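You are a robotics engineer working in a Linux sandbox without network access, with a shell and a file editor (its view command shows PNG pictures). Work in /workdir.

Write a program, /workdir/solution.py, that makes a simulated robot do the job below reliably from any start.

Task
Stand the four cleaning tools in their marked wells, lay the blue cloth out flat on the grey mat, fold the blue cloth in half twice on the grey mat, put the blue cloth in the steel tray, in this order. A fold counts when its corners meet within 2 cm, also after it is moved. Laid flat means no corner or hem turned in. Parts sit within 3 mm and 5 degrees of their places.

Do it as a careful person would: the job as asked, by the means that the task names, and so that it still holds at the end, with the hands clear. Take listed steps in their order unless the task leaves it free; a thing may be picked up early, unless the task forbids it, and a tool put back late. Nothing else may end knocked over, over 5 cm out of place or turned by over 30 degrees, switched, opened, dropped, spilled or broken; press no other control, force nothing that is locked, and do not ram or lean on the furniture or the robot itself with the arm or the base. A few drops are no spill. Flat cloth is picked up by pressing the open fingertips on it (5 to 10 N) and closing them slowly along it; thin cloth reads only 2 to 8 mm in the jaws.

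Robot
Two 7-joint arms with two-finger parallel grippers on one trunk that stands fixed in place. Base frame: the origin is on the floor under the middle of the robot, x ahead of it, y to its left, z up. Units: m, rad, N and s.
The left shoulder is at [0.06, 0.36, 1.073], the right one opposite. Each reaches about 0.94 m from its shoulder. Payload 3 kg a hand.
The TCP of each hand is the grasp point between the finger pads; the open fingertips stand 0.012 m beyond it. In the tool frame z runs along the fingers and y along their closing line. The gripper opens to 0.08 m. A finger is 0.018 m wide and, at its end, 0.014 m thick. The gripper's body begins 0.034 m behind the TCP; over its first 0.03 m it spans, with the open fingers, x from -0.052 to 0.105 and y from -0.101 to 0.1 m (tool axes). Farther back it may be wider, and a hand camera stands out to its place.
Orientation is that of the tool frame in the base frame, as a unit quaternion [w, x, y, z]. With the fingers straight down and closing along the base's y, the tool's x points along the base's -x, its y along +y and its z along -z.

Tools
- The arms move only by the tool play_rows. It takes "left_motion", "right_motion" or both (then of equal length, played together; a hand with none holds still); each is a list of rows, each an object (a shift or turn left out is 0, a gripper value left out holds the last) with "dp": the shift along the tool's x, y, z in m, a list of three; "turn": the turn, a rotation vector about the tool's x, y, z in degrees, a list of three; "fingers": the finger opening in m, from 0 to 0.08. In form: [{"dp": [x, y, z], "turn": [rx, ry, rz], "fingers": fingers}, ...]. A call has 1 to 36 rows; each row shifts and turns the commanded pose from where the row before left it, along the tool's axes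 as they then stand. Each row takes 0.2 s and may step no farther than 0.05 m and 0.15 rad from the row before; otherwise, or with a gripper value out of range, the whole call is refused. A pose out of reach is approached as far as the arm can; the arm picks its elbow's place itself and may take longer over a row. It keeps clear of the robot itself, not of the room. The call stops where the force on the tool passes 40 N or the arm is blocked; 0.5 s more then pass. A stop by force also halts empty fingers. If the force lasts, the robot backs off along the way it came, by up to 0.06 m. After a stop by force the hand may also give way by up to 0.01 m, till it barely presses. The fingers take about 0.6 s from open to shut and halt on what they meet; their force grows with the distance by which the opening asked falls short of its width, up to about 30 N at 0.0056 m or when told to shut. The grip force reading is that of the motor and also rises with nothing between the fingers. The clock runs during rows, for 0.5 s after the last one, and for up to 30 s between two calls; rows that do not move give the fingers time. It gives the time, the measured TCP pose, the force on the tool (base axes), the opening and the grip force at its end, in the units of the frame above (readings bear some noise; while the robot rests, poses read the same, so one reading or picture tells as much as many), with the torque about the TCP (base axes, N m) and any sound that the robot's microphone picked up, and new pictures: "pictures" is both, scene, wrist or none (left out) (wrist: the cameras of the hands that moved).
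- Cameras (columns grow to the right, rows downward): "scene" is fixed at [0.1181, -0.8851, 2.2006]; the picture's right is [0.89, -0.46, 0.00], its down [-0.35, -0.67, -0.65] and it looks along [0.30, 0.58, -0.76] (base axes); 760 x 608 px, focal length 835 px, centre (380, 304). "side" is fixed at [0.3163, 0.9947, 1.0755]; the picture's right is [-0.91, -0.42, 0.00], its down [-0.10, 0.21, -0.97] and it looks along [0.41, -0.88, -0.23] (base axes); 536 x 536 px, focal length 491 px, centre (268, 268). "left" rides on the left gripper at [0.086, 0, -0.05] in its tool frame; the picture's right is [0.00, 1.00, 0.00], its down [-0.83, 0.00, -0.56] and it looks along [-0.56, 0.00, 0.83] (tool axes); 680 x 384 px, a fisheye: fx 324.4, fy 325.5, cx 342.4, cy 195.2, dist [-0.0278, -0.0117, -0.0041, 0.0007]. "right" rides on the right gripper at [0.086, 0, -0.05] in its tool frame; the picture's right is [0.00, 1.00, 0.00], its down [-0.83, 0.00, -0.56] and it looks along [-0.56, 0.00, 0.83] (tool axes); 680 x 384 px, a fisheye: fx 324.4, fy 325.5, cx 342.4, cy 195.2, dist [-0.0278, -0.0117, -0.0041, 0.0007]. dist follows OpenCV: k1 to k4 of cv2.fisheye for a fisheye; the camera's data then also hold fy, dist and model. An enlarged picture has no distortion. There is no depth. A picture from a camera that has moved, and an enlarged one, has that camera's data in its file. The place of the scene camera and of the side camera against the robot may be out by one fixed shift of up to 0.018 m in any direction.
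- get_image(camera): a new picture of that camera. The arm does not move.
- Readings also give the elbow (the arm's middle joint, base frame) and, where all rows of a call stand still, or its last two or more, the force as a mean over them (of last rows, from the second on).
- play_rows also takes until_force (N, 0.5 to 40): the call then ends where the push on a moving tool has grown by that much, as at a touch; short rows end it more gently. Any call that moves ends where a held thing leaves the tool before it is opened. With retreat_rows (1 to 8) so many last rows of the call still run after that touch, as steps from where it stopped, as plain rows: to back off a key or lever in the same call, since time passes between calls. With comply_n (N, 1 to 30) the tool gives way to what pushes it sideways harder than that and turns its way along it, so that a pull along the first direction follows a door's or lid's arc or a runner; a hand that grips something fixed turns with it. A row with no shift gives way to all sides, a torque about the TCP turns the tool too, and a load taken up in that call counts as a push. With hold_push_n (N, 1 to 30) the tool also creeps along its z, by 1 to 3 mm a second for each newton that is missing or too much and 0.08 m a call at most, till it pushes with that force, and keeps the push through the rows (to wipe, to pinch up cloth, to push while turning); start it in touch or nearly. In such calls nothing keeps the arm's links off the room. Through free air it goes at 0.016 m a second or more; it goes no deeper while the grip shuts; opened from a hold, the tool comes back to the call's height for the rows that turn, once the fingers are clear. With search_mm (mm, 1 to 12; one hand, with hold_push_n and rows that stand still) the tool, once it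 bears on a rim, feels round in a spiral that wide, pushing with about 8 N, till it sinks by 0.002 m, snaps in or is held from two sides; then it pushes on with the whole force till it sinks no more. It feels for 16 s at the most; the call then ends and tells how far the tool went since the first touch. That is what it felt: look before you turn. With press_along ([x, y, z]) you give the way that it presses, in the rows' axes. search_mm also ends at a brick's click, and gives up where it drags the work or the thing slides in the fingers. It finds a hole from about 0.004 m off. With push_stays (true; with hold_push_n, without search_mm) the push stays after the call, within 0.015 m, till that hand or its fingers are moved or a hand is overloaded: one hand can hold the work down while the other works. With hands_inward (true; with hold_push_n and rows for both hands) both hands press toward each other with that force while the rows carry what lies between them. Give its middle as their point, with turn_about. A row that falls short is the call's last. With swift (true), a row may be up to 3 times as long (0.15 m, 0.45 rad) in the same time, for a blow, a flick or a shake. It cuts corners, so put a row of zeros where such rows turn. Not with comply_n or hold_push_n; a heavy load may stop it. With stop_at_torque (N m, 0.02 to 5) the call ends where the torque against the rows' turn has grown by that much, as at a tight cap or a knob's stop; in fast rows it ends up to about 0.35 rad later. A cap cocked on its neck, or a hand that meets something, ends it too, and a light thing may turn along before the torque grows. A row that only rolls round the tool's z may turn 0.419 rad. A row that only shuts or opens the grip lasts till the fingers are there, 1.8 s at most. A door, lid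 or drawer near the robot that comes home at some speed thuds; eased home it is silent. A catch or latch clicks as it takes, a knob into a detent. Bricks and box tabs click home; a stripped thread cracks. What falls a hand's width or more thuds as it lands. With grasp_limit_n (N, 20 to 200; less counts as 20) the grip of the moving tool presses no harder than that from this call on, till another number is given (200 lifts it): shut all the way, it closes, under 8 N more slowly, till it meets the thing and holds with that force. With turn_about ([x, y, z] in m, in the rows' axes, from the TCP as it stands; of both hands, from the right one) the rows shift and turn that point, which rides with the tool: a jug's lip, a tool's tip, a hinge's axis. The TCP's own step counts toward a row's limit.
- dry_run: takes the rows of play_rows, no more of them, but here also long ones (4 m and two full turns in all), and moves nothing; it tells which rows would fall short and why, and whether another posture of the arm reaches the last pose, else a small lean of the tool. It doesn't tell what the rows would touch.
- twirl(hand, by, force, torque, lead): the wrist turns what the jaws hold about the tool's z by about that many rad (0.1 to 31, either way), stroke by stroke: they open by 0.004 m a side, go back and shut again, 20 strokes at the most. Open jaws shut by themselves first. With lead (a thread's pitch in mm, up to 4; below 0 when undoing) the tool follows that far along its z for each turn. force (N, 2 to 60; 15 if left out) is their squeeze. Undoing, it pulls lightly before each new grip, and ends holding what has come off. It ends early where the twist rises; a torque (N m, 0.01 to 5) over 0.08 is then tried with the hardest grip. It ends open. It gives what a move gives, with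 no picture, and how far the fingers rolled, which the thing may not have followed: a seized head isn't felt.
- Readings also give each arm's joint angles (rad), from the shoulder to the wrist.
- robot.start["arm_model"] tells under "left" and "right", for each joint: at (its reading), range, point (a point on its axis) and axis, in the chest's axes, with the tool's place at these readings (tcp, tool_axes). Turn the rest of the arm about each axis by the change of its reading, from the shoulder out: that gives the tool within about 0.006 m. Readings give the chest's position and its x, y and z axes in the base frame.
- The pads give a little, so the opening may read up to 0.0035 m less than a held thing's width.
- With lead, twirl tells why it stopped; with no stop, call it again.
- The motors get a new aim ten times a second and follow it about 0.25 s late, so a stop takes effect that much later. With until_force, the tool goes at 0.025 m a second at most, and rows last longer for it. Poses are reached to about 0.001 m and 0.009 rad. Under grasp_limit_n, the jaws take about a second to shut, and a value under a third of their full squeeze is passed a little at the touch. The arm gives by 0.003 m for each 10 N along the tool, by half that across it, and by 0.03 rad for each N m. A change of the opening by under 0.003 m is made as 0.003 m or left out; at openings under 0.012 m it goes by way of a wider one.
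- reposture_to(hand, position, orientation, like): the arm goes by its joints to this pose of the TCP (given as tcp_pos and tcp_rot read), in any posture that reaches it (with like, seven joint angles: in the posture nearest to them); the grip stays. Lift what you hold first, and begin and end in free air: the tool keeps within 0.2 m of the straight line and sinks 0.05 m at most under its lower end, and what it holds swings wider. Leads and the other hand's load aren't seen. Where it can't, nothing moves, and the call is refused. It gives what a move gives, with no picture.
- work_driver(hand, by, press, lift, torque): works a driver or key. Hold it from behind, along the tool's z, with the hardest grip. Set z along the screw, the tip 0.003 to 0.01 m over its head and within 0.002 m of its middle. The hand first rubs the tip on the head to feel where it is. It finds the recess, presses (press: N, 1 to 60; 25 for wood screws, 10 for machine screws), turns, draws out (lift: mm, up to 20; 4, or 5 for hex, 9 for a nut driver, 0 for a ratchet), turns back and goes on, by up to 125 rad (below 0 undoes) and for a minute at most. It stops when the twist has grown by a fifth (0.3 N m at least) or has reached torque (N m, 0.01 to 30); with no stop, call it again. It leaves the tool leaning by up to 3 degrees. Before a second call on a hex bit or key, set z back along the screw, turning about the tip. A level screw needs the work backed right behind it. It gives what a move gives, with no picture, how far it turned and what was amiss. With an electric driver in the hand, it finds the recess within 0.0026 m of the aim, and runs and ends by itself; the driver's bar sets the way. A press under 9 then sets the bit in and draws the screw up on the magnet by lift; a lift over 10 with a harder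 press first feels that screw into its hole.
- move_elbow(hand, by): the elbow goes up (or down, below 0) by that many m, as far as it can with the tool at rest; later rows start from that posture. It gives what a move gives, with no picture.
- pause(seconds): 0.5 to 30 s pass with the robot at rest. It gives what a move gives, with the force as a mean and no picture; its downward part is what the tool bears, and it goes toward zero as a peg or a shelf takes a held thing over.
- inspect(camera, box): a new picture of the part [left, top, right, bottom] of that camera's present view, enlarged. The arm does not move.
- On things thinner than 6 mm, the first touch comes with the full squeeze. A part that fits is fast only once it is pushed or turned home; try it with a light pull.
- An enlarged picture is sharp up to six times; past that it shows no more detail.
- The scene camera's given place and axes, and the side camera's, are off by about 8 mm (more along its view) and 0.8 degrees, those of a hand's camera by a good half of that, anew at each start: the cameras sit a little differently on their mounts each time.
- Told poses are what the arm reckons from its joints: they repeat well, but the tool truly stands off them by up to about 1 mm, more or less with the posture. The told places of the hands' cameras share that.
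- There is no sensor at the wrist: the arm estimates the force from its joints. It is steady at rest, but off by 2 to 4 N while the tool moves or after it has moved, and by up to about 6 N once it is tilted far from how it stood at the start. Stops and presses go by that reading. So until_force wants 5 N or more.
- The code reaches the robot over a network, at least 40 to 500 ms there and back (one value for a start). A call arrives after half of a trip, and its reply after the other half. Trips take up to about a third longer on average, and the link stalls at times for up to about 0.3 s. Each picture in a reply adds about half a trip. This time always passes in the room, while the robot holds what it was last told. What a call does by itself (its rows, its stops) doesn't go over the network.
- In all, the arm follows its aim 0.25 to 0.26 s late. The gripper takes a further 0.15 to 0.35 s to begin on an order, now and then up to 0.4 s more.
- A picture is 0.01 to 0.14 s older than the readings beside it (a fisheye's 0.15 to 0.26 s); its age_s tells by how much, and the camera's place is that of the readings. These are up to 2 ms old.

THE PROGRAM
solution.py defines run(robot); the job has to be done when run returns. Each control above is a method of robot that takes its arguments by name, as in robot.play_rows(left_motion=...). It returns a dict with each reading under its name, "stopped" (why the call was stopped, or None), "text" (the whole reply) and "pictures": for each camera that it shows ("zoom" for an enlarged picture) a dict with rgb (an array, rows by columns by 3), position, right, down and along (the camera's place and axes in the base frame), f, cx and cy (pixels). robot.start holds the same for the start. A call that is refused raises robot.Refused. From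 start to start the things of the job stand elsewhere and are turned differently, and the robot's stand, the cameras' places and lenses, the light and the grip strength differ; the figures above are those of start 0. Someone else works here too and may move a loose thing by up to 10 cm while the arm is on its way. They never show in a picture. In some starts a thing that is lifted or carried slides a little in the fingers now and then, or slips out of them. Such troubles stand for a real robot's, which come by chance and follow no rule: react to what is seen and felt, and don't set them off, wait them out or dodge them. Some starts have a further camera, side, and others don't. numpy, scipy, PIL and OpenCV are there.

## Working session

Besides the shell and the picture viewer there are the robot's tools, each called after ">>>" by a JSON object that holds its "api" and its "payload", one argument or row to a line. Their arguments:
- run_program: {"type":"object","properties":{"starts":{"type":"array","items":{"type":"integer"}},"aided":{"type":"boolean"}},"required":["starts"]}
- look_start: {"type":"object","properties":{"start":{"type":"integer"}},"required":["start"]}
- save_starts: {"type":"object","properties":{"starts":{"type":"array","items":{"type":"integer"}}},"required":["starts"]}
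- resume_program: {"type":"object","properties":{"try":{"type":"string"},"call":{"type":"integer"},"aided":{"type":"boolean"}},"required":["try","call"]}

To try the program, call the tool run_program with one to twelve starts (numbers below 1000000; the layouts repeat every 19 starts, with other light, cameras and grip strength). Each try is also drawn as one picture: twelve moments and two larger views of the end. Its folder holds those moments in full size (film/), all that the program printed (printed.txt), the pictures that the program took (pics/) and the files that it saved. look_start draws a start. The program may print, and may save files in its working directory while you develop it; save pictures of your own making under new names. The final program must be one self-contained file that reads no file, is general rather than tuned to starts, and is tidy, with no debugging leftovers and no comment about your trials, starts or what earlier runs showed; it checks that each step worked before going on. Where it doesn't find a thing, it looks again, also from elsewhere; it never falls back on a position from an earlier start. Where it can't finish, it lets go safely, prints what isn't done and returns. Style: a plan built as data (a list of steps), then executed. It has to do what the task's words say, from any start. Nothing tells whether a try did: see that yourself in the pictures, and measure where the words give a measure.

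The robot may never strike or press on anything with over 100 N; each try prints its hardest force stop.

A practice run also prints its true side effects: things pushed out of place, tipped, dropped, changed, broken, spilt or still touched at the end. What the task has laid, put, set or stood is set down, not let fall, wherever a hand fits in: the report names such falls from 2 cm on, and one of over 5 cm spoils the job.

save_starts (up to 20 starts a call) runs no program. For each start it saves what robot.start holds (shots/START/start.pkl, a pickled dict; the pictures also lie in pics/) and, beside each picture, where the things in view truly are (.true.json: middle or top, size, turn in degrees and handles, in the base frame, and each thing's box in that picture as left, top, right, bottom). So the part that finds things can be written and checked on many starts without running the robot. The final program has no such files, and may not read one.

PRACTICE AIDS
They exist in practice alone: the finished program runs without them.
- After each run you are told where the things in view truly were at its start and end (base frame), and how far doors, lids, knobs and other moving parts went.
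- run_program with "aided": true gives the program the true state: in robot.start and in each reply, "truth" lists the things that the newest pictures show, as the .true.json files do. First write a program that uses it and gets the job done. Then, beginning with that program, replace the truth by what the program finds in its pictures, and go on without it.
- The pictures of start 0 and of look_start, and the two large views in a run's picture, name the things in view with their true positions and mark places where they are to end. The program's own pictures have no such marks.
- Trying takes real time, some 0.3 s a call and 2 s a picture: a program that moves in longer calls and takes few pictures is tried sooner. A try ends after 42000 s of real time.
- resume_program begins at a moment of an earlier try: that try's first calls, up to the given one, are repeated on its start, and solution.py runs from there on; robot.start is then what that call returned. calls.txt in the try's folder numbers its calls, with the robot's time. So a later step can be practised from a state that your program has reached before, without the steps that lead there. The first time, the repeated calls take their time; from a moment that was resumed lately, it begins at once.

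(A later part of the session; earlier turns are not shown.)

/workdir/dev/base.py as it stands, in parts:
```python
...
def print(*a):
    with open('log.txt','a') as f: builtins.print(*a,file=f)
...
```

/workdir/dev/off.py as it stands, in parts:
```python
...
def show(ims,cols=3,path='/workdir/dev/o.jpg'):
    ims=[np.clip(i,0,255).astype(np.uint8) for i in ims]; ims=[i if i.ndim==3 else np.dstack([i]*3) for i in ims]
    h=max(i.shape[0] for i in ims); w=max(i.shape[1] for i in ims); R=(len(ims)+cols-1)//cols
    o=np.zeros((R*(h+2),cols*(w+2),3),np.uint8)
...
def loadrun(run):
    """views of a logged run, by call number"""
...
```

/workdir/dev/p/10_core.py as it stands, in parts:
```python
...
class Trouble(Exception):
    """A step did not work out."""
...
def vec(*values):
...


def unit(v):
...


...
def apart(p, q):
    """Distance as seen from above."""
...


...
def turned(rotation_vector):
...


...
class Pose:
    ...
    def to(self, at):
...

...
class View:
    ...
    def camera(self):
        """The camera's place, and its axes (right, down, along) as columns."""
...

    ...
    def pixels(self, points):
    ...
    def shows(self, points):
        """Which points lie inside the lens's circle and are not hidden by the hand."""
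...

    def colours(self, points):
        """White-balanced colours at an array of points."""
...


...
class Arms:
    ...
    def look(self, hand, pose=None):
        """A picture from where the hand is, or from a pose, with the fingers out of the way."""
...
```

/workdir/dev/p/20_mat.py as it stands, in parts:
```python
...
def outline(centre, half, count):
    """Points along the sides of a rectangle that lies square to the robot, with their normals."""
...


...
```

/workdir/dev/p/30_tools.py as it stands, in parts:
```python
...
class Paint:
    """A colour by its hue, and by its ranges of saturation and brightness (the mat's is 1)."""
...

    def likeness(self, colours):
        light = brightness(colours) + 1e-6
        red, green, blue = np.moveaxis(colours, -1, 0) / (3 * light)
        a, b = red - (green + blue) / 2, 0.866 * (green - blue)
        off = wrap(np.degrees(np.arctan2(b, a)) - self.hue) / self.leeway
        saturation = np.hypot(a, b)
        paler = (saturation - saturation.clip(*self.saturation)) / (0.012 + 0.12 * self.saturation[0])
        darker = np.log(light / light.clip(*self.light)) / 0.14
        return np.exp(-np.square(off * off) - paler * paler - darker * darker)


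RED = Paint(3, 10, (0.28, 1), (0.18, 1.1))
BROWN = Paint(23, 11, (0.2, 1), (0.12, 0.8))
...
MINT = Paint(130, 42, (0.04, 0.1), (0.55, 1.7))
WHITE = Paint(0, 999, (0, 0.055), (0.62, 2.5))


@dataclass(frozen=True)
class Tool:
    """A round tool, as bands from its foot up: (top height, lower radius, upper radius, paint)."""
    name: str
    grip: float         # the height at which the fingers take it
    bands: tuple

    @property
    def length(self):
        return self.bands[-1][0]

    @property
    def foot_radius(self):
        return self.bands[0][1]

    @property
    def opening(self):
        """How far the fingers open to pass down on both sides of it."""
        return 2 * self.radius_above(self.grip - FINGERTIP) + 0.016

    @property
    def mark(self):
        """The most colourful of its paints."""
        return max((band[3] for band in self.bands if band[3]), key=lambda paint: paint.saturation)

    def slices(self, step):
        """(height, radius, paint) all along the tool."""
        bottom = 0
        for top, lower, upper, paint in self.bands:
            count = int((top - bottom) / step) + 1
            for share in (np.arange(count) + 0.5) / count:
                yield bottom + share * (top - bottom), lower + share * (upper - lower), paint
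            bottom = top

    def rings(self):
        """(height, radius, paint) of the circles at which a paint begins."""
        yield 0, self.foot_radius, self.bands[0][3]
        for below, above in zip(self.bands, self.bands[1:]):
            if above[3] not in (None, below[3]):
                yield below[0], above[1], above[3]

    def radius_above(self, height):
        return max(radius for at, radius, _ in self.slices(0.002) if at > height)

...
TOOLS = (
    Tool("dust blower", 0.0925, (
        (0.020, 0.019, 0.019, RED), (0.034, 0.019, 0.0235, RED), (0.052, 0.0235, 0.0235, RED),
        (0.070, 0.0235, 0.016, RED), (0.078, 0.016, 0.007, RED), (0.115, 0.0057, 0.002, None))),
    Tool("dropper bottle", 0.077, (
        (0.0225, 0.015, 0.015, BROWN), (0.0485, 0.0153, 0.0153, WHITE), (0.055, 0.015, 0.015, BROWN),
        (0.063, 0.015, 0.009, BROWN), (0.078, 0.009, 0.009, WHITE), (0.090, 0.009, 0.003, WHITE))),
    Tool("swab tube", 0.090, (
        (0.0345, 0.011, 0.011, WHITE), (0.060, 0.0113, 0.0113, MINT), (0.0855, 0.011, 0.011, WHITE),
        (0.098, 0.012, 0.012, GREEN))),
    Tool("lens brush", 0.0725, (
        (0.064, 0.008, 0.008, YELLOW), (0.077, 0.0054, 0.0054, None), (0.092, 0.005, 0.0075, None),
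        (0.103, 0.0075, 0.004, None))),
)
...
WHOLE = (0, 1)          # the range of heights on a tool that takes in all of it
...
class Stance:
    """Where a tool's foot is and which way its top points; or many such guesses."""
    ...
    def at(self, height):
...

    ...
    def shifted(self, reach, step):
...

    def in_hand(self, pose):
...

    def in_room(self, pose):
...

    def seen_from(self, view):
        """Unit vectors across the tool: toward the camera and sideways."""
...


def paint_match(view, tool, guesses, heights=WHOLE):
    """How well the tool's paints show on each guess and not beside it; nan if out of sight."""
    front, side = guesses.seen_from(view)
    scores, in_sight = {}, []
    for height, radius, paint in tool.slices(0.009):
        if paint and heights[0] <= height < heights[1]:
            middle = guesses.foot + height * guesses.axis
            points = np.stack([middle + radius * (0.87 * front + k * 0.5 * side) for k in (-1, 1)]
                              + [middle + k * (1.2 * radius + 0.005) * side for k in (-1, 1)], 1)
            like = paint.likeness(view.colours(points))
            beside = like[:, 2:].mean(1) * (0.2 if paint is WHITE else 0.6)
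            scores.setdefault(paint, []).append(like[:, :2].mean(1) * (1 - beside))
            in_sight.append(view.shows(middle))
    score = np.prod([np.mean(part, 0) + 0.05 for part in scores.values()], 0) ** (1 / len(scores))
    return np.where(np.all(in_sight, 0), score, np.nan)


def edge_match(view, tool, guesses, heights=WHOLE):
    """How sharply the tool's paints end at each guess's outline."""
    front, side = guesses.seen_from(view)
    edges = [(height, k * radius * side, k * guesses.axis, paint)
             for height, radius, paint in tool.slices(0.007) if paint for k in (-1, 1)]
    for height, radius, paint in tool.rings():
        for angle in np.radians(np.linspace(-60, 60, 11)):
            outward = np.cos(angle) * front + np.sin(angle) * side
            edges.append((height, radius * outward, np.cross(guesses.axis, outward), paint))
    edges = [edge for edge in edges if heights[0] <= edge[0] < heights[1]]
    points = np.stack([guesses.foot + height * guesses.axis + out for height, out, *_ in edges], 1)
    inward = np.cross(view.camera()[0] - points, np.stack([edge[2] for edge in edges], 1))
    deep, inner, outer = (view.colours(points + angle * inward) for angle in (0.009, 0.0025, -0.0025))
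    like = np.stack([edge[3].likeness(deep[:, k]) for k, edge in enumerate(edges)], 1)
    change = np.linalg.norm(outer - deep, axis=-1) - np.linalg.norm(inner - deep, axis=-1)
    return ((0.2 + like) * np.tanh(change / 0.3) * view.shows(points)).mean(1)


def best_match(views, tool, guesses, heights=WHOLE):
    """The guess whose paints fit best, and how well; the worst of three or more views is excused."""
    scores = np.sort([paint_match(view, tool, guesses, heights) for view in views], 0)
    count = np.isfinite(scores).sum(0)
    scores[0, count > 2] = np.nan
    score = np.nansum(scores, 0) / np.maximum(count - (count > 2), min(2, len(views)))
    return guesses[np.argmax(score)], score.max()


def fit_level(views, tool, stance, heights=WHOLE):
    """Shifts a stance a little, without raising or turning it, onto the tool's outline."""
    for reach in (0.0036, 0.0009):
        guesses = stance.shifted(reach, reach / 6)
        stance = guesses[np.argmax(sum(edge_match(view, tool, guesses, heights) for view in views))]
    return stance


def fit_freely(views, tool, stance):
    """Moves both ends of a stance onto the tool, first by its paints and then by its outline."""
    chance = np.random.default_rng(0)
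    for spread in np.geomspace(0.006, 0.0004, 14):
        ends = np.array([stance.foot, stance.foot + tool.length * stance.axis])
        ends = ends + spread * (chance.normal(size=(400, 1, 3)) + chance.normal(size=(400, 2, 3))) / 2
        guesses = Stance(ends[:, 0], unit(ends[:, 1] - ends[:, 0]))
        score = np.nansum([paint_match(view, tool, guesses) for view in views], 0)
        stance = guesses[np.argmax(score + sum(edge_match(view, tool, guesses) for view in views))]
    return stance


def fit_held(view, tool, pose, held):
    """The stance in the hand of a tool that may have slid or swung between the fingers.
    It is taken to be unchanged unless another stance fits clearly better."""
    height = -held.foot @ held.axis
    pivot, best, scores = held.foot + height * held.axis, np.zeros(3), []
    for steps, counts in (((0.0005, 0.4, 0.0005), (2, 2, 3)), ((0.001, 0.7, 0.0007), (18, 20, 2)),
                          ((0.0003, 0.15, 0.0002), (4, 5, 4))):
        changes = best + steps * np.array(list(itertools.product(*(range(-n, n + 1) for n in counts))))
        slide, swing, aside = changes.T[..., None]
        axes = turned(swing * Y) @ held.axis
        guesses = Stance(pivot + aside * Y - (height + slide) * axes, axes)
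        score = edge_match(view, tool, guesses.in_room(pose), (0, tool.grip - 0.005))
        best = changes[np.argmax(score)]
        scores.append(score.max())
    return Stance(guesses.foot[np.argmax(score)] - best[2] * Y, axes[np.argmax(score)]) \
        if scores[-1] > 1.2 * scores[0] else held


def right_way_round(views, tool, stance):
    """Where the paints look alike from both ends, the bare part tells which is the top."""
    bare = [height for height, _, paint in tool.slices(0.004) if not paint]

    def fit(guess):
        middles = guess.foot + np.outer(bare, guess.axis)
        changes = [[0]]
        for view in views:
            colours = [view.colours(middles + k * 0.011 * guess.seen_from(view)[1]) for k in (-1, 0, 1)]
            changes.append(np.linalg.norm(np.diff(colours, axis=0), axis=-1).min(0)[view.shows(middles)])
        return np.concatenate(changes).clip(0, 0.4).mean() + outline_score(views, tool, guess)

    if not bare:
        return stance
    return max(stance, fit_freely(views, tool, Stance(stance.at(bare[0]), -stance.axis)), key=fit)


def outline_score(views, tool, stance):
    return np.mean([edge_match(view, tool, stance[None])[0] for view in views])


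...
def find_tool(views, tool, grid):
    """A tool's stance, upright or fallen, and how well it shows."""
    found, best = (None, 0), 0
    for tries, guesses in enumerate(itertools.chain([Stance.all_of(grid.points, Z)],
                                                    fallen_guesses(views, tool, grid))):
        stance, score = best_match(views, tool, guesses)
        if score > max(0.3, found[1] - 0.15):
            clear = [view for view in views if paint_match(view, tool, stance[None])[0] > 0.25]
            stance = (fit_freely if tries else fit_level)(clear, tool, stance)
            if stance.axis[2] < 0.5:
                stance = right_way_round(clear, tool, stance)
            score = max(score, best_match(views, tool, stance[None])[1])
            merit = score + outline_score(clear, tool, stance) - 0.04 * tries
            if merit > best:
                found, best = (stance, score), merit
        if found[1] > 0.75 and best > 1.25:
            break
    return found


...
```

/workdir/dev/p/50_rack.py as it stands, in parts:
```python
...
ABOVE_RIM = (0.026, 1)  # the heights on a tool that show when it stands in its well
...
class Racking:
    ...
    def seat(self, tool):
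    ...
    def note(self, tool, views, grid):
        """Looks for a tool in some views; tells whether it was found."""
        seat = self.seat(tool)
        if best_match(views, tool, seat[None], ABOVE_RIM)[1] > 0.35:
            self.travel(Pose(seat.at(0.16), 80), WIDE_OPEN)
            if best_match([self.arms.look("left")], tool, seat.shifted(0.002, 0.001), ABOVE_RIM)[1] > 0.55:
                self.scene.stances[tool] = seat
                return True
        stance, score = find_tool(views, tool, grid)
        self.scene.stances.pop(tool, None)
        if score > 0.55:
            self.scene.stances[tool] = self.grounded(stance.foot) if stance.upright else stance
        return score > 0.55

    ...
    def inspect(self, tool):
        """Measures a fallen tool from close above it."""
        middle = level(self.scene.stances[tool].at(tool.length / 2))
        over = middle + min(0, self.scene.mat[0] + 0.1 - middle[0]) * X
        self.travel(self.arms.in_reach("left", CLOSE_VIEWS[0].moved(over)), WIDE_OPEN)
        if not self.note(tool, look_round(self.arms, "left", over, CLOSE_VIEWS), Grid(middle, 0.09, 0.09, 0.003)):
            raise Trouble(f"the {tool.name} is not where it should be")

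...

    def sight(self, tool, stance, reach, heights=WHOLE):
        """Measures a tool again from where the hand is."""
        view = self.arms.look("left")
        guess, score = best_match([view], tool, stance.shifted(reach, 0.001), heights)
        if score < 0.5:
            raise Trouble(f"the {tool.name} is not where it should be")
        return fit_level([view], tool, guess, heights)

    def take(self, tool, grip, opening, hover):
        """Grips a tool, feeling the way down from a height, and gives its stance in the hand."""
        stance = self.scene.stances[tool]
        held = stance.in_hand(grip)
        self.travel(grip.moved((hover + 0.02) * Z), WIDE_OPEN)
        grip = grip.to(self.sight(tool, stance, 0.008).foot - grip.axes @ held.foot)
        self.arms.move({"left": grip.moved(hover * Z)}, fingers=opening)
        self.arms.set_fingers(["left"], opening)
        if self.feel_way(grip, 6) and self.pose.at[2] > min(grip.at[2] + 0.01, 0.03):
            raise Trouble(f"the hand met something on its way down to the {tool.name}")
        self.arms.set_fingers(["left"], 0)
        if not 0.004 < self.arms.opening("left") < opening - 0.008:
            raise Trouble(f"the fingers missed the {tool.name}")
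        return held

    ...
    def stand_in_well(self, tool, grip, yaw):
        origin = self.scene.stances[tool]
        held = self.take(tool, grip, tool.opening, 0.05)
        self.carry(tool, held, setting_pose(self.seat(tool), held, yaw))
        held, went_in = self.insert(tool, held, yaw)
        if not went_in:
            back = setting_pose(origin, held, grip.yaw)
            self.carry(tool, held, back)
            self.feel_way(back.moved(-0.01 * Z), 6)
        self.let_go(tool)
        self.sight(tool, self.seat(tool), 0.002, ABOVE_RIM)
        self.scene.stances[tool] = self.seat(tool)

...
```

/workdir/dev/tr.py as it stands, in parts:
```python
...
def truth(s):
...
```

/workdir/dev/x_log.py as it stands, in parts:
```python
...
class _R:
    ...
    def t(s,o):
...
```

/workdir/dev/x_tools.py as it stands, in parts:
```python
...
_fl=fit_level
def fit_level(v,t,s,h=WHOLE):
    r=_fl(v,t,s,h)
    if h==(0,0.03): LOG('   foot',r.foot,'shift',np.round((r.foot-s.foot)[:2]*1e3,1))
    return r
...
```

```bash
cd /workdir; python3 - <<'E'
p='dev/p/30_tools.py'; s=open(p).read()
s=s.replace('''WHITE = Paint(0, 999, (0, 0.055), (0.62, 2.5))
''','''WHITE = Paint(0, 999, (0, 0.055), (0.62, 2.5))
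DARK = Paint(0, 999, (0, 0.15), (0.01, 0.62))
''')
s=s.replace("(0.115, 0.0057, 0.002, None)","(0.115, 0.0057, 0.002, DARK)")
s=s.replace("(0.092, 0.005, 0.0075, None),\n        (0.103, 0.0075, 0.004, None)","(0.092, 0.005, 0.0075, DARK),\n        (0.103, 0.0075, 0.004, DARK)")
s=s.replace('''        (0.020, 0.019, 0.019, RED), (0.034, 0.019, 0.0235, RED), (0.052, 0.0235, 0.0235, RED),
        (0.070, 0.0235, 0.016, RED), (0.078, 0.016, 0.007, RED), (0.115, 0.0057, 0.002, DARK))),''',
'''        (0.020, 0.019, 0.019, RED), (0.027, 0.019, 0.0215, RED), (0.034, 0.0215, 0.023, RED),
        (0.043, 0.023, 0.0237, RED), (0.052, 0.0237, 0.023, RED), (0.061, 0.023, 0.0205, RED),
        (0.070, 0.0205, 0.0157, RED), (0.078, 0.0157, 0.007, RED), (0.115, 0.0057, 0.002, DARK))),''')
s=s.replace('''    def likeness(self, colours):
        light''','''    @property
    def weight(self):
        """How much it tells: white and dark are found in many other places."""
        return 1.0 if self.saturation[0] else 0.35

    def likeness(self, colours):
        light''')
a=s.index('    def slices('); b=s.index('    def rings(')
s=s[:a]+'''    def slices(self, step):
        """(height, radius, slope of the wall, paint) all along the tool."""
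        bottom = 0
        for top, lower, upper, paint in self.bands:
            count, slope = int((top - bottom) / step) + 1, (upper - lower) / (top - bottom)
            for rise in (top - bottom) * (np.arange(count) + 0.5) / count:
                yield bottom + rise, lower + slope * rise, slope, paint
            bottom = top

'''+s[b:]
s=s.replace("for at, radius, _ in self.slices","for at, radius, *_ in self.slices")
a=s.index('def paint_match('); b=s.index('def best_match(')
s=s[:a]+'''def paint_match(view, tool, guesses, heights=WHOLE):
    """How well the tool's paints show on each guess and not beside it; nan if out of sight."""
    front, side = guesses.seen_from(view)
    scores, in_sight = {}, []
    for height, radius, _, paint in tool.slices(0.0095):
        if paint and heights[0] <= height < heights[1]:
            middle = guesses.at(height)
            points = np.stack([middle + radius * (0.87 * front + k * 0.5 * side) for k in (-1, 1)]
                              + [middle + k * (1.2 * radius + 0.005) * side for k in (-1, 1)], 1)
            like = paint.likeness(view.colours(points))
            scores.setdefault(paint, []).append(like[:, :2].mean(1) * (1 - 0.6 * paint.weight * like[:, 2:].mean(1)))
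            in_sight.append(view.shows(middle))
    score = np.average([np.log(np.mean(part, 0) + 0.05) for part in scores.values()], 0,
                       [paint.weight for paint in scores])
    return np.where(np.all(in_sight, 0), np.exp(score), np.nan)


def edge_match(view, tool, guesses, heights=WHOLE):
    """How sharply the tool's paints end at each guess's outline."""
    camera, (front, side) = view.camera()[0], guesses.seen_from(view)
    distance, above = (((camera - guesses.foot) * way).sum(1, keepdims=True) for way in (front, guesses.axis))
    edges = []      # (height, offset from the axis, direction of the edge, paint)
    for height, radius, slope, paint in tool.slices(0.007):
        forward = ((radius + slope * (above - height)) / distance).clip(-1, 1)
        for k in (-1, 1) if paint else ():
            outward = forward * front + k * np.sqrt(1 - forward ** 2) * side
            edges.append((height, radius * outward, np.cross(outward - slope * guesses.axis, guesses.axis), paint))
    for height, radius, paint in tool.rings():
        for angle in np.radians(np.linspace(-60, 60, 11)):
            outward = np.cos(angle) * front + np.sin(angle) * side
            edges.append((height, radius * outward, None, paint))
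    edges = [edge for edge in edges if heights[0] <= edge[0] < heights[1]]
    points = np.stack([guesses.at(height) + out for height, out, *_ in edges], 1)
    inward = np.stack([edge[2] for edge in edges], 1) * np.linalg.norm(camera - points, axis=-1, keepdims=True)
    deep, inner, outer = (view.colours(points + angle * inward) for angle in (0.009, 0.0025, -0.0025))
    like = np.stack([edge[3].likeness(deep[:, k]) for k, edge in enumerate(edges)], 1)
    change = np.linalg.norm(outer - deep, axis=-1) - np.linalg.norm(inner - deep, axis=-1)
    return ((0.2 + like) * np.tanh(change / 0.3) * view.shows(points)).mean(1)


'''+s[b:]
s=s.replace("edges.append((height, radius * outward, np.cross(outward - slope * guesses.axis, guesses.axis), paint))","edges.append((height, radius * outward, unit(slope * guesses.axis - outward), paint))")
s=s.replace("edges.append((height, radius * outward, None, paint))","""along = np.cross(guesses.axis, outward)
            inward = unit(np.cross(camera - guesses.at(height) - radius * outward, along))
            edges.append((height, radius * outward, inward, paint))""")
s=s.replace("direction of the edge, paint)","direction into the paint, paint)")
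a=s.index('def right_way_round('); b=s.index('def outline_score(')
s=s[:a]+s[b:]
s=s.replace('''            if stance.axis[2] < 0.5:
                stance = right_way_round(clear, tool, stance)
''','''            if stance.axis[2] < 0.5 and tool.bands[-1][3] is DARK:      # its two ends look much alike
                other = fit_freely(clear, tool, Stance(stance.at(tool.mark_top), -stance.axis))
                stance = max(stance, other, key=lambda one: outline_score(clear, tool, one))
''')
s=s.replace('''    def slices(self, step):''','''    @property
    def mark_top(self):
        return max(top for top, *_, paint in self.bands if paint is self.mark)

    def slices(self, step):''')
open(p,'w').write(s)
E
cat > dev/t4.py <<'E'
exec(open('/workdir/dev/off.py').read())
import os
def PS(x):
    n=[float(v) for v in re.findall(r'-?\d+\.\d*(?:e-?\d+)?',x)]; return Stance(vec(*n[:3]),unit(vec(*n[3:6])))
R={}
for run in sys.argv[1:]:
    V=loadrun(run); L=open(f'runs/{run}/log.txt').read()
    for m in re.finditer(r'\[(\d+) \d+s\] (sight|look_at_held) \((?:\., )?(\w+ \w+), (S\(.*?\))(.*)',L):
        v=V.get(int(m[1])); t=[x for x in TOOLS if x.name==m[3]][0]
        if v is None: continue
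        T=v.truth[t.name]; c=np.array(T['centre'])-v.arms.bench_height*Z; st=PS(m[4])
        if T['tilt']>3: continue
        if m[2]=='sight':
            well='0.0260' in m[5]; h=ABOVE_RIM if well else WHOLE
            if apart(st.foot,c)>0.01 or abs(st.at(t.length/2)[2]-c[2])>0.005: continue
            g,sc=best_match([v],t,st.shifted(.002 if well else .008,.001),h); g=fit_level([v],t,g,h); e=(g.foot-c)@v.tool_axes
            R.setdefault((t.name,'well' if well else 'free'),[]).append((e[0]*1e3,e[1]*1e3,sc))
        else:
            true=Stance(c-t.length/2*Z,Z).in_hand(v.pose)
            for nm,dz,sw in (('same',0,0),('slid',0.006,0),('swung',0,7)):
                ax=turned(sw*Y)@true.axis; h0=Stance(true.at(t.grip)-(t.grip-dz)*ax,ax); h0=Stance(h0.foot*vec(1,0,1),unit(h0.axis*vec(1,0,1)))
                r=fit_held(v,t,v.pose,h0); e=r.foot-true.foot
                R.setdefault((t.name,nm),[]).append((e[0]*1e3,e[2]*1e3,float(r is h0)))
for k in sorted(R):
    a=np.array(R[k]); print(k,len(a),'e1',np.percentile(a[:,0],[0,10,50,90,100]).round(1),'e2',np.percentile(a[:,1],[0,10,50,90,100]).round(1),'s',np.percentile(a[:,2],[0,10,50]).round(2))
E
(python3 dev/t4.py 032_start{0,1,2,3,4,5,8,9} 034_start{16,18} > /tmp/a.txt & python3 dev/t3.py 033_start{11,15,6,18,13} 032_start7 > /tmp/b.txt; wait); cat /tmp/a.txt; tr '|' '\n' < /tmp/b.txt | grep -c .; tr '|' '\n' < /tmp/b.txt | grep '\*\*\|dust'| tr '\n' '|'
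```

```text
('dropper bottle', 'free') 11 e1 [-10.3  -6.2  -1.9  -0.5   0.5] e2 [-0.7 -0.5  0.3  1.2  1.5] s [0.97 0.97 1.05]
('dropper bottle', 'same') 20 e1 [-2.  -0.3  0.   0.6  0.9] e2 [-3.3 -3.  -2.6  0.   0. ] s [0. 0. 0.]
('dropper bottle', 'slid') 20 e1 [-2.2 -0.5  0.4  1.4  2. ] e2 [-3.3 -3.  -2.6 -1.1  0.3] s [0. 0. 0.]
('dropper bottle', 'swung') 20 e1 [-2.1 -0.4  0.4  1.4  2. ] e2 [-3.6 -3.  -2.6 -1.1  0.2] s [0. 0. 0.]
('dropper bottle', 'well') 10 e1 [-9.5 -6.4 -1.6 -0.5  0.7] e2 [-0.8 -0.6  0.6  1.1  1.2] s [1.   1.01 1.01]
('dust blower', 'free') 13 e1 [-1.5 -1.2 -0.6  0.1  0.6] e2 [-0.9 -0.6  0.4  0.7  0.9] s [1.01 1.01 1.01]
('dust blower', 'same') 22 e1 [-14.3  -8.3   0.    0.    0. ] e2 [ 0.   0.   0.  14.5 15.9] s [0. 0. 1.]
('dust blower', 'slid') 22 e1 [-13.5 -11.5  -7.6  -0.5   0.4] e2 [-1.  -0.3 11.8 13.6 13.9] s [0. 0. 0.]
('dust blower', 'swung') 22 e1 [-13.5  -9.2  -7.7   0.5   1. ] e2 [-0.7  0.2 11.9 14.4 15. ] s [0. 0. 0.]
('dust blower', 'well') 10 e1 [-1.4 -1.4 -0.8  0.1  1.1] e2 [-0.6 -0.3  0.8  1.4  1.5] s [1.01 1.01 1.01]
('lens brush', 'free') 10 e1 [-2.5 -2.2 -1.9 -1.2 -0.9] e2 [-1.2 -1.1  0.6  1.3  1.9] s [0.98 0.99 1.  ]
('lens brush', 'same') 24 e1 [-0.  0.  0.  0.  0.] e2 [0. 0. 0. 0. 0.] s [1. 1. 1.]
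('lens brush', 'slid') 24 e1 [-5.1 -4.7 -1.6  0.7  1. ] e2 [-6.  -1.9  1.4  6.1  6.9] s [0. 0. 0.]
('lens brush', 'swung') 24 e1 [-5.5 -4.5 -3.1 -0.1  1.1] e2 [-1.7 -1.1  3.1  6.1  9.2] s [0. 0. 0.]
('lens brush', 'well') 10 e1 [-3.3 -2.9 -2.   0.8  9.7] e2 [-0.1 -0.1  0.2  1.5  1.9] s [0.99 0.99 1.  ]
('swab tube', 'free') 11 e1 [-4.4 -1.  -0.3  0.4  1.1] e2 [-1.2 -0.5  0.7  1.4  1.5] s [1.04 1.04 1.05]
('swab tube', 'same') 20 e1 [-0. -0.  0.  0.  0.] e2 [0. 0. 0. 0. 0.] s [1. 1. 1.]
('swab tube', 'slid') 20 e1 [-2.  -1.6 -1.2 -0.2  0.7] e2 [-1.3 -0.8 -0.   1.   1.7] s [0. 0. 0.]
('swab tube', 'swung') 20 e1 [-2.  -1.5 -1.  -0.1  0.7] e2 [-2.2 -1.  -0.   0.8  1.5] s [0. 0. 0.]
('swab tube', 'well') 10 e1 [-5.4 -1.6 -0.7  0.2  1.2] e2 [-0.7 -0.4  0.8  1.5  1.5] s [1.01 1.01 1.02]
99
033_start11 17 dust 0/0 e2 s1.00+0.69 | 305 dust 90/88 e1 s0.99+0.76 | 356c dust 90/88 e2 s0.99+0.80 | 404c dust 94/92 e1 s1.02+0.81|033_start15 17 dust 0/0 e1 s0.95+0.69 | 129 dust 107/99 e2 s0.98+0.74 | 213c dust 107/102 e1 s0.99+0.78 | **248 dust 90/110 e3 s0.88+0.33 | 292c dust 90/90 e1 s1.02+0.87 |033_start6 17 dust 0/0 e0 s1.00+0.72 | 328 dust 90/89 e2 s0.99+0.83 | 335c dust 90/89 e1 s0.99+0.86 | 365 dust 90/89 e2 s0.99+0.79 | 372c dust 90/89 e1 s0.99+0.86|033_start18 17 dust 0/0 e3 s1.01+0.61 | 156 dust 90/88 e1 s0.99+0.80 | 214c dust 90/87 e3 s0.98+0.52 | 452c dust 90/89 e1 s1.03+0.82|033_start13 17 dust 0/0 e3 s0.92+0.56 | **55 swab 89/65 e20 s0.41+0.27 | 118 dust 0/0 e2 s0.92+0.65 |032_start7 17 dust 0/0 e2 s0.95+0.65 | **85 drop 0/21 e8 s0.71+0.42 |
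```

```bash
cd /workdir; cat > dev/t1.py <<'E'
exec(open('/workdir/dev/off.py').read())
ims=[]
for run,ns in (('032_start7',((57,0),(64,0),(66,0),(30,1))),('032_start3',((64,0),(47,1))),('034_start18',((98,0),)),('032_start7',((23,1),))):
  V=loadrun(run)
  for n,k in ns:
    v=V[n]; t=TOOLS[k]; c=np.array(v.truth[t.name]['centre'])-v.arms.bench_height*Z; st=Stance(c-t.length/2*Z,Z)
    u,w=v.pixels(c-0.01*Z).astype(int); w=min(w,384-110); im=cv2.resize(v.rgb[w-110:w+110,u-80:u+80],None,fx=2,fy=2).astype(np.uint8).copy()
    f,sd=st.seen_from(v); cam=v.camera()[0]; D=(cam-st.foot)@f; H=(cam-st.foot)@Z; P=[]
    for h,r,sl,p in t.slices(0.004):
        fw=np.clip((r+sl*(H-h))/D,-1,1); P+=[st.at(h)+r*(fw*f+s*np.sqrt(1-fw*fw)*sd) for s in (-1,1)]
    for h,r,p in t.rings(): P+=[st.at(h)+r*(np.cos(a)*f+np.sin(a)*sd) for a in np.radians(np.linspace(-60,60,11))]
    for x,y in v.pixels(np.array(P)): cv2.circle(im,(int((x-u+80+.5)*2),int((y-w+110+.5)*2)),1,(0,255,255),-1)
    ims.append(im)
show(ims,4)
E
python3 dev/t1.py
```

```text
(no output)
```

View /workdir/dev/o.jpg

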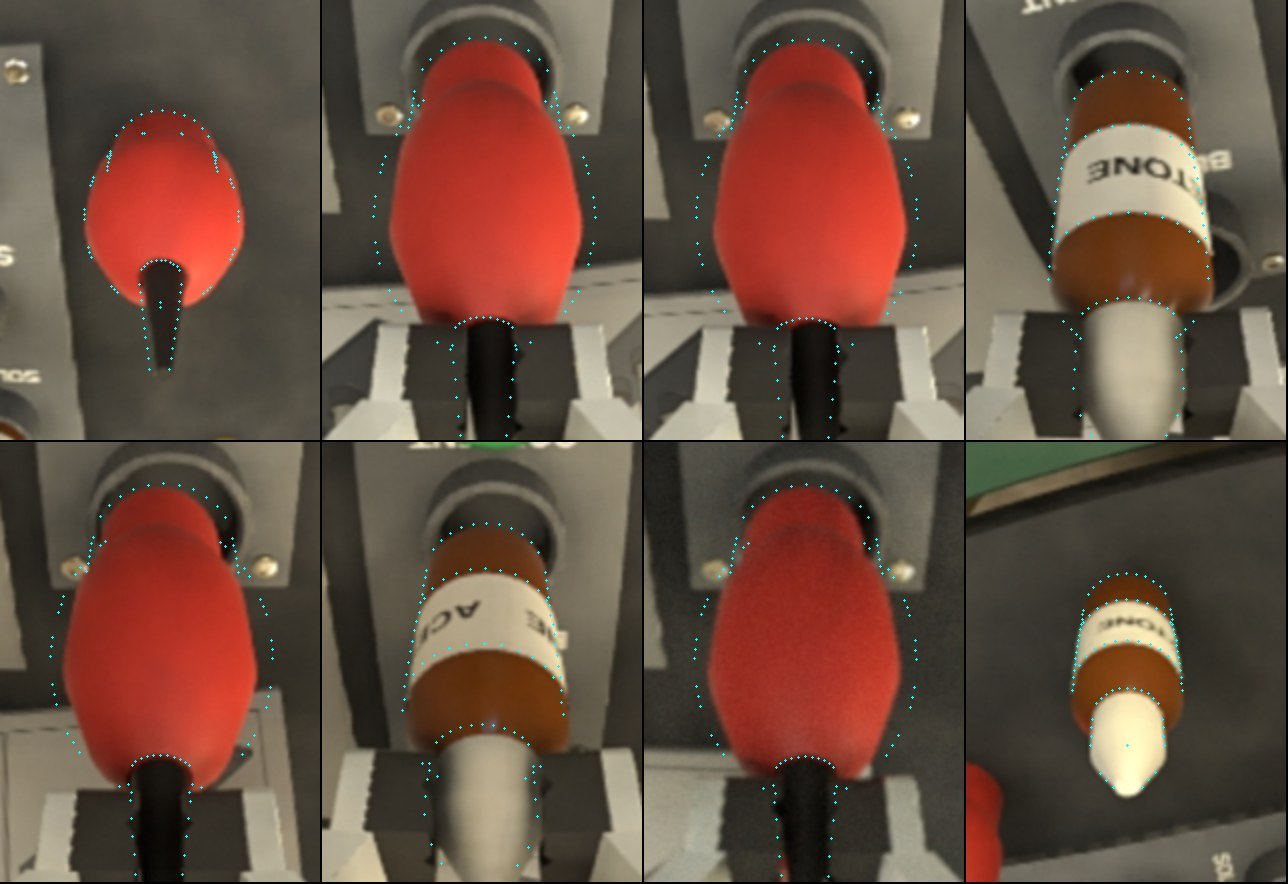

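```bash
cd /workdir; cat > dev/t5.py <<'E'
exec(open('/workdir/dev/off.py').read())
R={}
RG={'dust blower':[(0,.019),(.078,.0057)],'dropper bottle':[(0,.015),(.0225,.0153),(.0485,.0153),(.063,.009)],'swab tube':[(0,.011),(.0345,.0113),(.06,.0113),(.0855,.012)],'lens brush':[(0,.008),(.064,.0054)]}
for run in [f'032_start{s}' for s in (0,1,2,4,5,6,8,9,10,12)]:
    V=loadrun(run); L=open(f'runs/{run}/log.txt').read()
    for m in re.finditer(r'\[(\d+) \d+s\] (sight|look_at_held) \((?:\., )?(\w+ \w+), ',L):
        v=V.get(int(m[1])); t=[x for x in TOOLS if x.name==m[3]][0]
        T=v.truth[t.name]; c=np.array(T['centre'])-v.arms.bench_height*Z; st=Stance(c-t.length/2*Z,Z); f,sd=st.seen_from(v)
        for h,r in RG[t.name]:
            d=np.arange(-.006,.006,.0002); P=np.array([[st.at(h+x)+r*(np.cos(a)*f+np.sin(a)*sd) for a in (-.3,0,.3)] for x in d])
            g=np.linalg.norm(gaussian_filter1d(v.colours(P).mean(1),3,axis=0,order=1),axis=1)
            if m[2]!='sight' or h>.02: R.setdefault((t.name,h,m[2][:4]),[]).append(d[g.argmax()]*1e3)
for k in sorted(R): print(k,len(R[k]),np.percentile(R[k],[10,50,90]).round(1))
E
python3 dev/t5.py
```

```text
('dropper bottle', 0, 'look') 20 [-2.8  2.2  3.8]
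('dropper bottle', 0.0225, 'look') 20 [1.1 2.3 3.2]
('dropper bottle', 0.0225, 'sigh') 20 [0.1 2.3 4.2]
('dropper bottle', 0.0485, 'look') 20 [0.9 2.5 3.2]
('dropper bottle', 0.0485, 'sigh') 20 [0.4 2.9 4.4]
('dropper bottle', 0.063, 'look') 20 [0.9 2.6 3. ]
('dropper bottle', 0.063, 'sigh') 20 [0.4 2.7 4.2]
('dust blower', 0, 'look') 20 [-0.1  2.   3.8]
('dust blower', 0.078, 'look') 20 [-1.6 -0.1  0.6]
('dust blower', 0.078, 'sigh') 20 [-0.8  0.8  2. ]
('lens brush', 0, 'look') 20 [0.1 1.4 2.4]
('lens brush', 0.064, 'look') 20 [-1.2 -0.   0.6]
('lens brush', 0.064, 'sigh') 20 [-3.3 -0.4  2.6]
('swab tube', 0, 'look') 20 [-0.3  1.6  3.2]
('swab tube', 0.0345, 'look') 20 [-0.6  1.4  2.2]
('swab tube', 0.0345, 'sigh') 20 [-1.   2.1  3.6]
('swab tube', 0.06, 'look') 20 [-1.4  0.6  1.8]
('swab tube', 0.06, 'sigh') 20 [-1.4  1.2  2.2]
('swab tube', 0.0855, 'look') 20 [-1.   0.5  1.4]
('swab tube', 0.0855, 'sigh') 20 [-1.2  1.3  2.2]
```

```bash
cd /workdir; python3 - <<'E'
p='dev/p/30_tools.py'; s=open(p).read()
s=s.replace("DARK = Paint(0, 999, (0, 0.15), (0.01, 0.62))","GREY = Paint(0, 999, (0, 0.15), (0.01, 1.3))").replace("DARK","GREY").replace("0.0054, None)","0.0054, GREY)").replace("white and dark are","white and grey are")
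s=s.replace('''        (0.0225, 0.015, 0.015, BROWN), (0.0485, 0.0153, 0.0153, WHITE), (0.055, 0.015, 0.015, BROWN),
        (0.063, 0.015, 0.009, BROWN),''','''        (0.0245, 0.015, 0.015, BROWN), (0.0507, 0.0153, 0.0153, WHITE), (0.057, 0.015, 0.015, BROWN),
        (0.0653, 0.015, 0.009, BROWN),''')
s=s.replace("(0.0345, 0.011, 0.011, WHITE), (0.060, 0.0113, 0.0113, MINT), (0.0855,","(0.0357, 0.011, 0.011, WHITE), (0.0606, 0.0113, 0.0113, MINT), (0.086,")
s=s.replace("yield 0, self.foot_radius, self.bands[0][3]","yield 0.0013, self.foot_radius, self.bands[0][3]")
s=s.replace("if above[3] not in (None, below[3]):","if above[3] is not below[3]:")
s=s.replace("for band in self.bands if band[3])","for band in self.bands)").replace("if paint and heights[0]","if heights[0]").replace("for k in (-1, 1) if paint else ():","for k in (-1, 1):")
s=s.replace('''def edge_match(view, tool, guesses, heights=WHOLE):
    """How sharply the tool's paints end at each guess's outline."""''','''def edge_match(view, tool, guesses, heights=WHOLE, sides=(-1, 1)):
    """How sharply the tool's paints end at each guess's outline and rings."""''').replace("        for k in (-1, 1):\n            outward = forward","        for k in sides:\n            outward = forward")
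s=s.replace("np.linspace(-60, 60, 11)","np.linspace(-55, 55, 11)")
s=s.replace("(0, tool.grip - 0.005))","(0, tool.grip - 0.003), sides=())")
s=s.replace('''def fit_level(views, tool, stance, heights=WHOLE):
    """Shifts a stance a little, without raising or turning it, onto the tool's outline."""
    for reach in (0.0036, 0.0009):
        guesses = stance.shifted(reach, reach / 6)
        stance = guesses[np.argmax(sum(edge_match(view, tool, guesses, heights) for view in views))]
    return stance
''','''def fit_level(views, tool, stance, heights=WHOLE, reach=0.004):
    """Shifts a stance a little, without raising or turning it, onto the tool's outline."""
    for reach, step in ((reach, 0.0006), (0.0009, 0.00015)):
        guesses = stance.shifted(reach, step)
        stance = guesses[np.argmax(sum(match(view, tool, guesses, heights) for view in views))]
    return stance
''')
s=s.replace('''def best_match(''','''def match(view, tool, guesses, heights=WHOLE):
    return np.nan_to_num(paint_match(view, tool, guesses, heights)) + edge_match(view, tool, guesses, heights)


def best_match(''')
s=s.replace('''        score = np.nansum([paint_match(view, tool, guesses) for view in views], 0)
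        stance = guesses[np.argmax(score + sum(edge_match(view, tool, guesses) for view in views))]''','''        stance = guesses[np.argmax(sum(match(view, tool, guesses) for view in views))]''')
s=s.replace("onto the tool, first by its paints and then by its outline.","onto the tool, in smaller and smaller steps.")
open(p,'w').write(s)
p='dev/p/50_rack.py'; s=open(p).read()
a=s.index('    def sight('); b=s.index('    def take(')
s=s[:a]+'''    def sight(self, tool, stance, reach, heights=WHOLE):
        """Measures a tool again from where the hand is; gives None if it is not about there."""
        view = self.arms.look("left")
        found = fit_level([view], tool, stance, heights, reach + 0.002)
        there = paint_match(view, tool, found[None], heights)[0] > 0.6 and apart(found.foot, stance.foot) < reach
        return found if there else None

'''+s[b:]
s=s.replace('''        grip = grip.to(self.sight(tool, stance, 0.008).foot - grip.axes @ held.foot)
''','''        stance = self.sight(tool, stance, 0.01)
        if not stance:
            raise Trouble(f"the {tool.name} is not where it was")
        grip = grip.to(stance.foot - grip.axes @ held.foot)
''')
s=s.replace('''        self.sight(tool, self.seat(tool), 0.002, ABOVE_RIM)
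''','''        if not self.sight(tool, self.seat(tool), 0.005, ABOVE_RIM):
            raise Trouble(f"the {tool.name} did not go into its well")
''')
s=s.replace('''            if best_match([self.arms.look("left")], tool, seat.shifted(0.002, 0.001), ABOVE_RIM)[1] > 0.55:''','''            if self.sight(tool, seat, 0.005, ABOVE_RIM):''')
s=s.replace('''raise Trouble(f"the {tool.name} is not where it should be")''','''raise Trouble(f"the {tool.name} is not where it was")''')
open(p,'w').write(s)
p='dev/t4.py'; s=open(p).read()
s=s.replace("g,sc=best_match([v],t,st.shifted(.002 if well else .008,.001),h); g=fit_level([v],t,g,h);","g=fit_level([v],t,st,h,.007 if well else .012); sc=paint_match(v,t,g[None],h)[0];")
s=s.replace("            for nm,dz,sw","            e=(fit_level([v],t,true.in_room(v.pose),(0,.03)).foot-c)@v.tool_axes; R.setdefault((t.name,'foot'),[]).append((e[0]*1e3,e[1]*1e3,0))\n            for nm,dz,sw")
open(p,'w').write(s)
p='dev/x_tools.py'; s=open(p).read()
s=s.replace("def fit_level(v,t,s,h=WHOLE):\n    r=_fl(v,t,s,h)","def fit_level(v,t,s,h=WHOLE,*a):\n    r=_fl(v,t,s,h,*a)")
open(p,'w').write(s)
E
(python3 dev/t4.py 032_start{0,1,2,3,4,5,8,9} 034_start{16,18} > /tmp/a.txt & python3 dev/t3.py 033_start{11,15,6,18,13} 032_start7 > /tmp/b.txt; wait); cat /tmp/a.txt; tr '|' '\n' < /tmp/b.txt | grep -c .; tr '|' '\n' < /tmp/b.txt | grep '\*\*\|lens 90'| tr '\n' '|'
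```

```text
('dropper bottle', 'foot') 20 e1 [-10.1  -6.2  -0.8   0.7   2.5] e2 [-1.5 -0.8  0.4  1.3  1.6] s [0. 0. 0.]
('dropper bottle', 'free') 11 e1 [-9.4 -5.7 -1.   0.5  1.2] e2 [-0.6 -0.5  0.2  1.2  1.3] s [1.01 1.04 1.05]
('dropper bottle', 'same') 20 e1 [-2.2 -0.   0.   0.1  1.5] e2 [-0.5  0.   0.   0.2  2.4] s [0. 0. 1.]
('dropper bottle', 'slid') 20 e1 [-2.4 -1.  -0.1  0.9  1.4] e2 [-1.  -0.7 -0.3  1.2  2.5] s [0. 0. 0.]
('dropper bottle', 'swung') 20 e1 [-2.2 -0.8 -0.2  0.9  1.5] e2 [-1.1 -0.8 -0.3  1.2  2.4] s [0. 0. 0.]
('dropper bottle', 'well') 10 e1 [-9.  -5.4 -0.6  0.5  1.9] e2 [-0.9 -0.7  0.7  1.   1.1] s [0.99 1.   1.01]
('dust blower', 'foot') 22 e1 [-3.9 -2.5 -1.4 -0.6  0.6] e2 [-1.7 -1.6 -0.3  0.4  0.5] s [0. 0. 0.]
('dust blower', 'free') 13 e1 [-1.6 -1.4 -0.5  0.1  0.6] e2 [-1.  -0.6  0.4  0.8  1. ] s [0.93 1.   1.01]
('dust blower', 'same') 22 e1 [-0.  0.  0.  0.  0.] e2 [0. 0. 0. 0. 0.] s [1. 1. 1.]
('dust blower', 'slid') 22 e1 [-1.8 -1.2 -0.7  0.4  0.9] e2 [-1.3 -1.2 -0.4  0.3  0.8] s [0. 0. 0.]
('dust blower', 'swung') 22 e1 [-1.8 -1.4 -0.7  0.   1.4] e2 [-1.3 -1.  -0.3  0.2  1. ] s [0. 0. 0.]
('dust blower', 'well') 10 e1 [-1.3 -1.3 -1.   0.   1.5] e2 [-0.6 -0.4  0.8  1.4  1.7] s [1.   1.01 1.01]
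('lens brush', 'foot') 24 e1 [-1.1 -0.6  0.3 10.9 11.1] e2 [-1.  -0.6  0.4  1.2  1.6] s [0. 0. 0.]
('lens brush', 'free') 10 e1 [-5.3 -4.9 -1.9 -0.3  0. ] e2 [-0.7 -0.7  0.7  1.2  1.6] s [0.94 0.94 0.94]
('lens brush', 'same') 24 e1 [ 0.   0.   9.4 10.9 11.2] e2 [-15.3 -14.7 -14.    0.    0. ] s [0. 0. 0.]
('lens brush', 'slid') 24 e1 [ 0.2  1.2  9.2 11.1 11.3] e2 [-15.5 -14.9 -14.1  -1.9  -1.1] s [0. 0. 0.]
('lens brush', 'swung') 24 e1 [ 1.4  8.2  9.4 11.  11.5] e2 [-16.  -15.5 -14.5 -12.4  -2.1] s [0. 0. 0.]
('lens brush', 'well') 10 e1 [-6.8 -5.9 -5.3 -2.7  6.4] e2 [-0.   0.1  0.5  1.9  2.1] s [0.98 0.98 0.98]
('swab tube', 'foot') 20 e1 [-4.8 -1.3 -0.4  0.8  2.3] e2 [-0.8 -0.3  0.3  1.3  1.4] s [0. 0. 0.]
('swab tube', 'free') 11 e1 [-4.2 -0.9  0.1  0.7  1.4] e2 [-1.2 -0.7  0.2  1.1  1.5] s [1.04 1.04 1.05]
('swab tube', 'same') 20 e1 [-0. -0.  0.  0.  1.] e2 [0. 0. 0. 0. 2.] s [0. 1. 1.]
('swab tube', 'slid') 20 e1 [-0.9 -0.6 -0.2  0.7  1.2] e2 [-1.  -0.7  0.   1.1  2. ] s [0. 0. 0.]
('swab tube', 'swung') 20 e1 [-1.2 -0.6 -0.1  0.7  1.1] e2 [-1.  -0.7  0.1  0.8  2. ] s [0. 0. 0.]
('swab tube', 'well') 10 e1 [-5.3 -1.1 -0.4  0.6  1.6] e2 [-0.4 -0.4  0.6  1.2  1.3] s [1.01 1.01 1.02]
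99
 36 lens 90/89 e3 s0.73+0.72 | 129c lens 90/87 e2 s0.91+0.79 | 93 lens 90/86 e2 s0.99+0.87 | **129 dust 107/96 e1 s0.99+0.74 | **129 lens 90/91 e41 s0.98+0.68 | **173c lens 90/81 e40 s0.98+0.65 | **248 dust 90/116 e2 s0.90+0.32 | 248 lens 90/93 e3 s0.98+0.79 | 273c lens 90/85 e4 s0.98+0.80 | 344c lens 90/89 e1 s1.00+0.84 | 112 lens 90/88 e0 s0.97+0.82 | 126c lens 90/87 e3 s0.98+0.85 | 351c lens 90/88 e2 s0.99+0.84 | 370c lens 90/89 e1 s0.99+0.83 | **55 swab 89/117 e29 s0.62+0.29 | 82 lens 90/89 e4 s0.73+0.54 | 182c lens 90/91 e2 s0.84+0.61 | 316c lens 90/94 e2 s0.98+0.76 | 459c lens 90/93 e2 s0.94+0.70 | 478c lens 90/92 e2 s0.93+0.70 | 497c lens 90/92 e3 s0.95+0.67 | 573c lens 90/93 e2 s0.95+0.71| **85 drop 0/22 e8 s0.73+0.39 | 85 lens 90/92 e1 s0.95+0.70|
```

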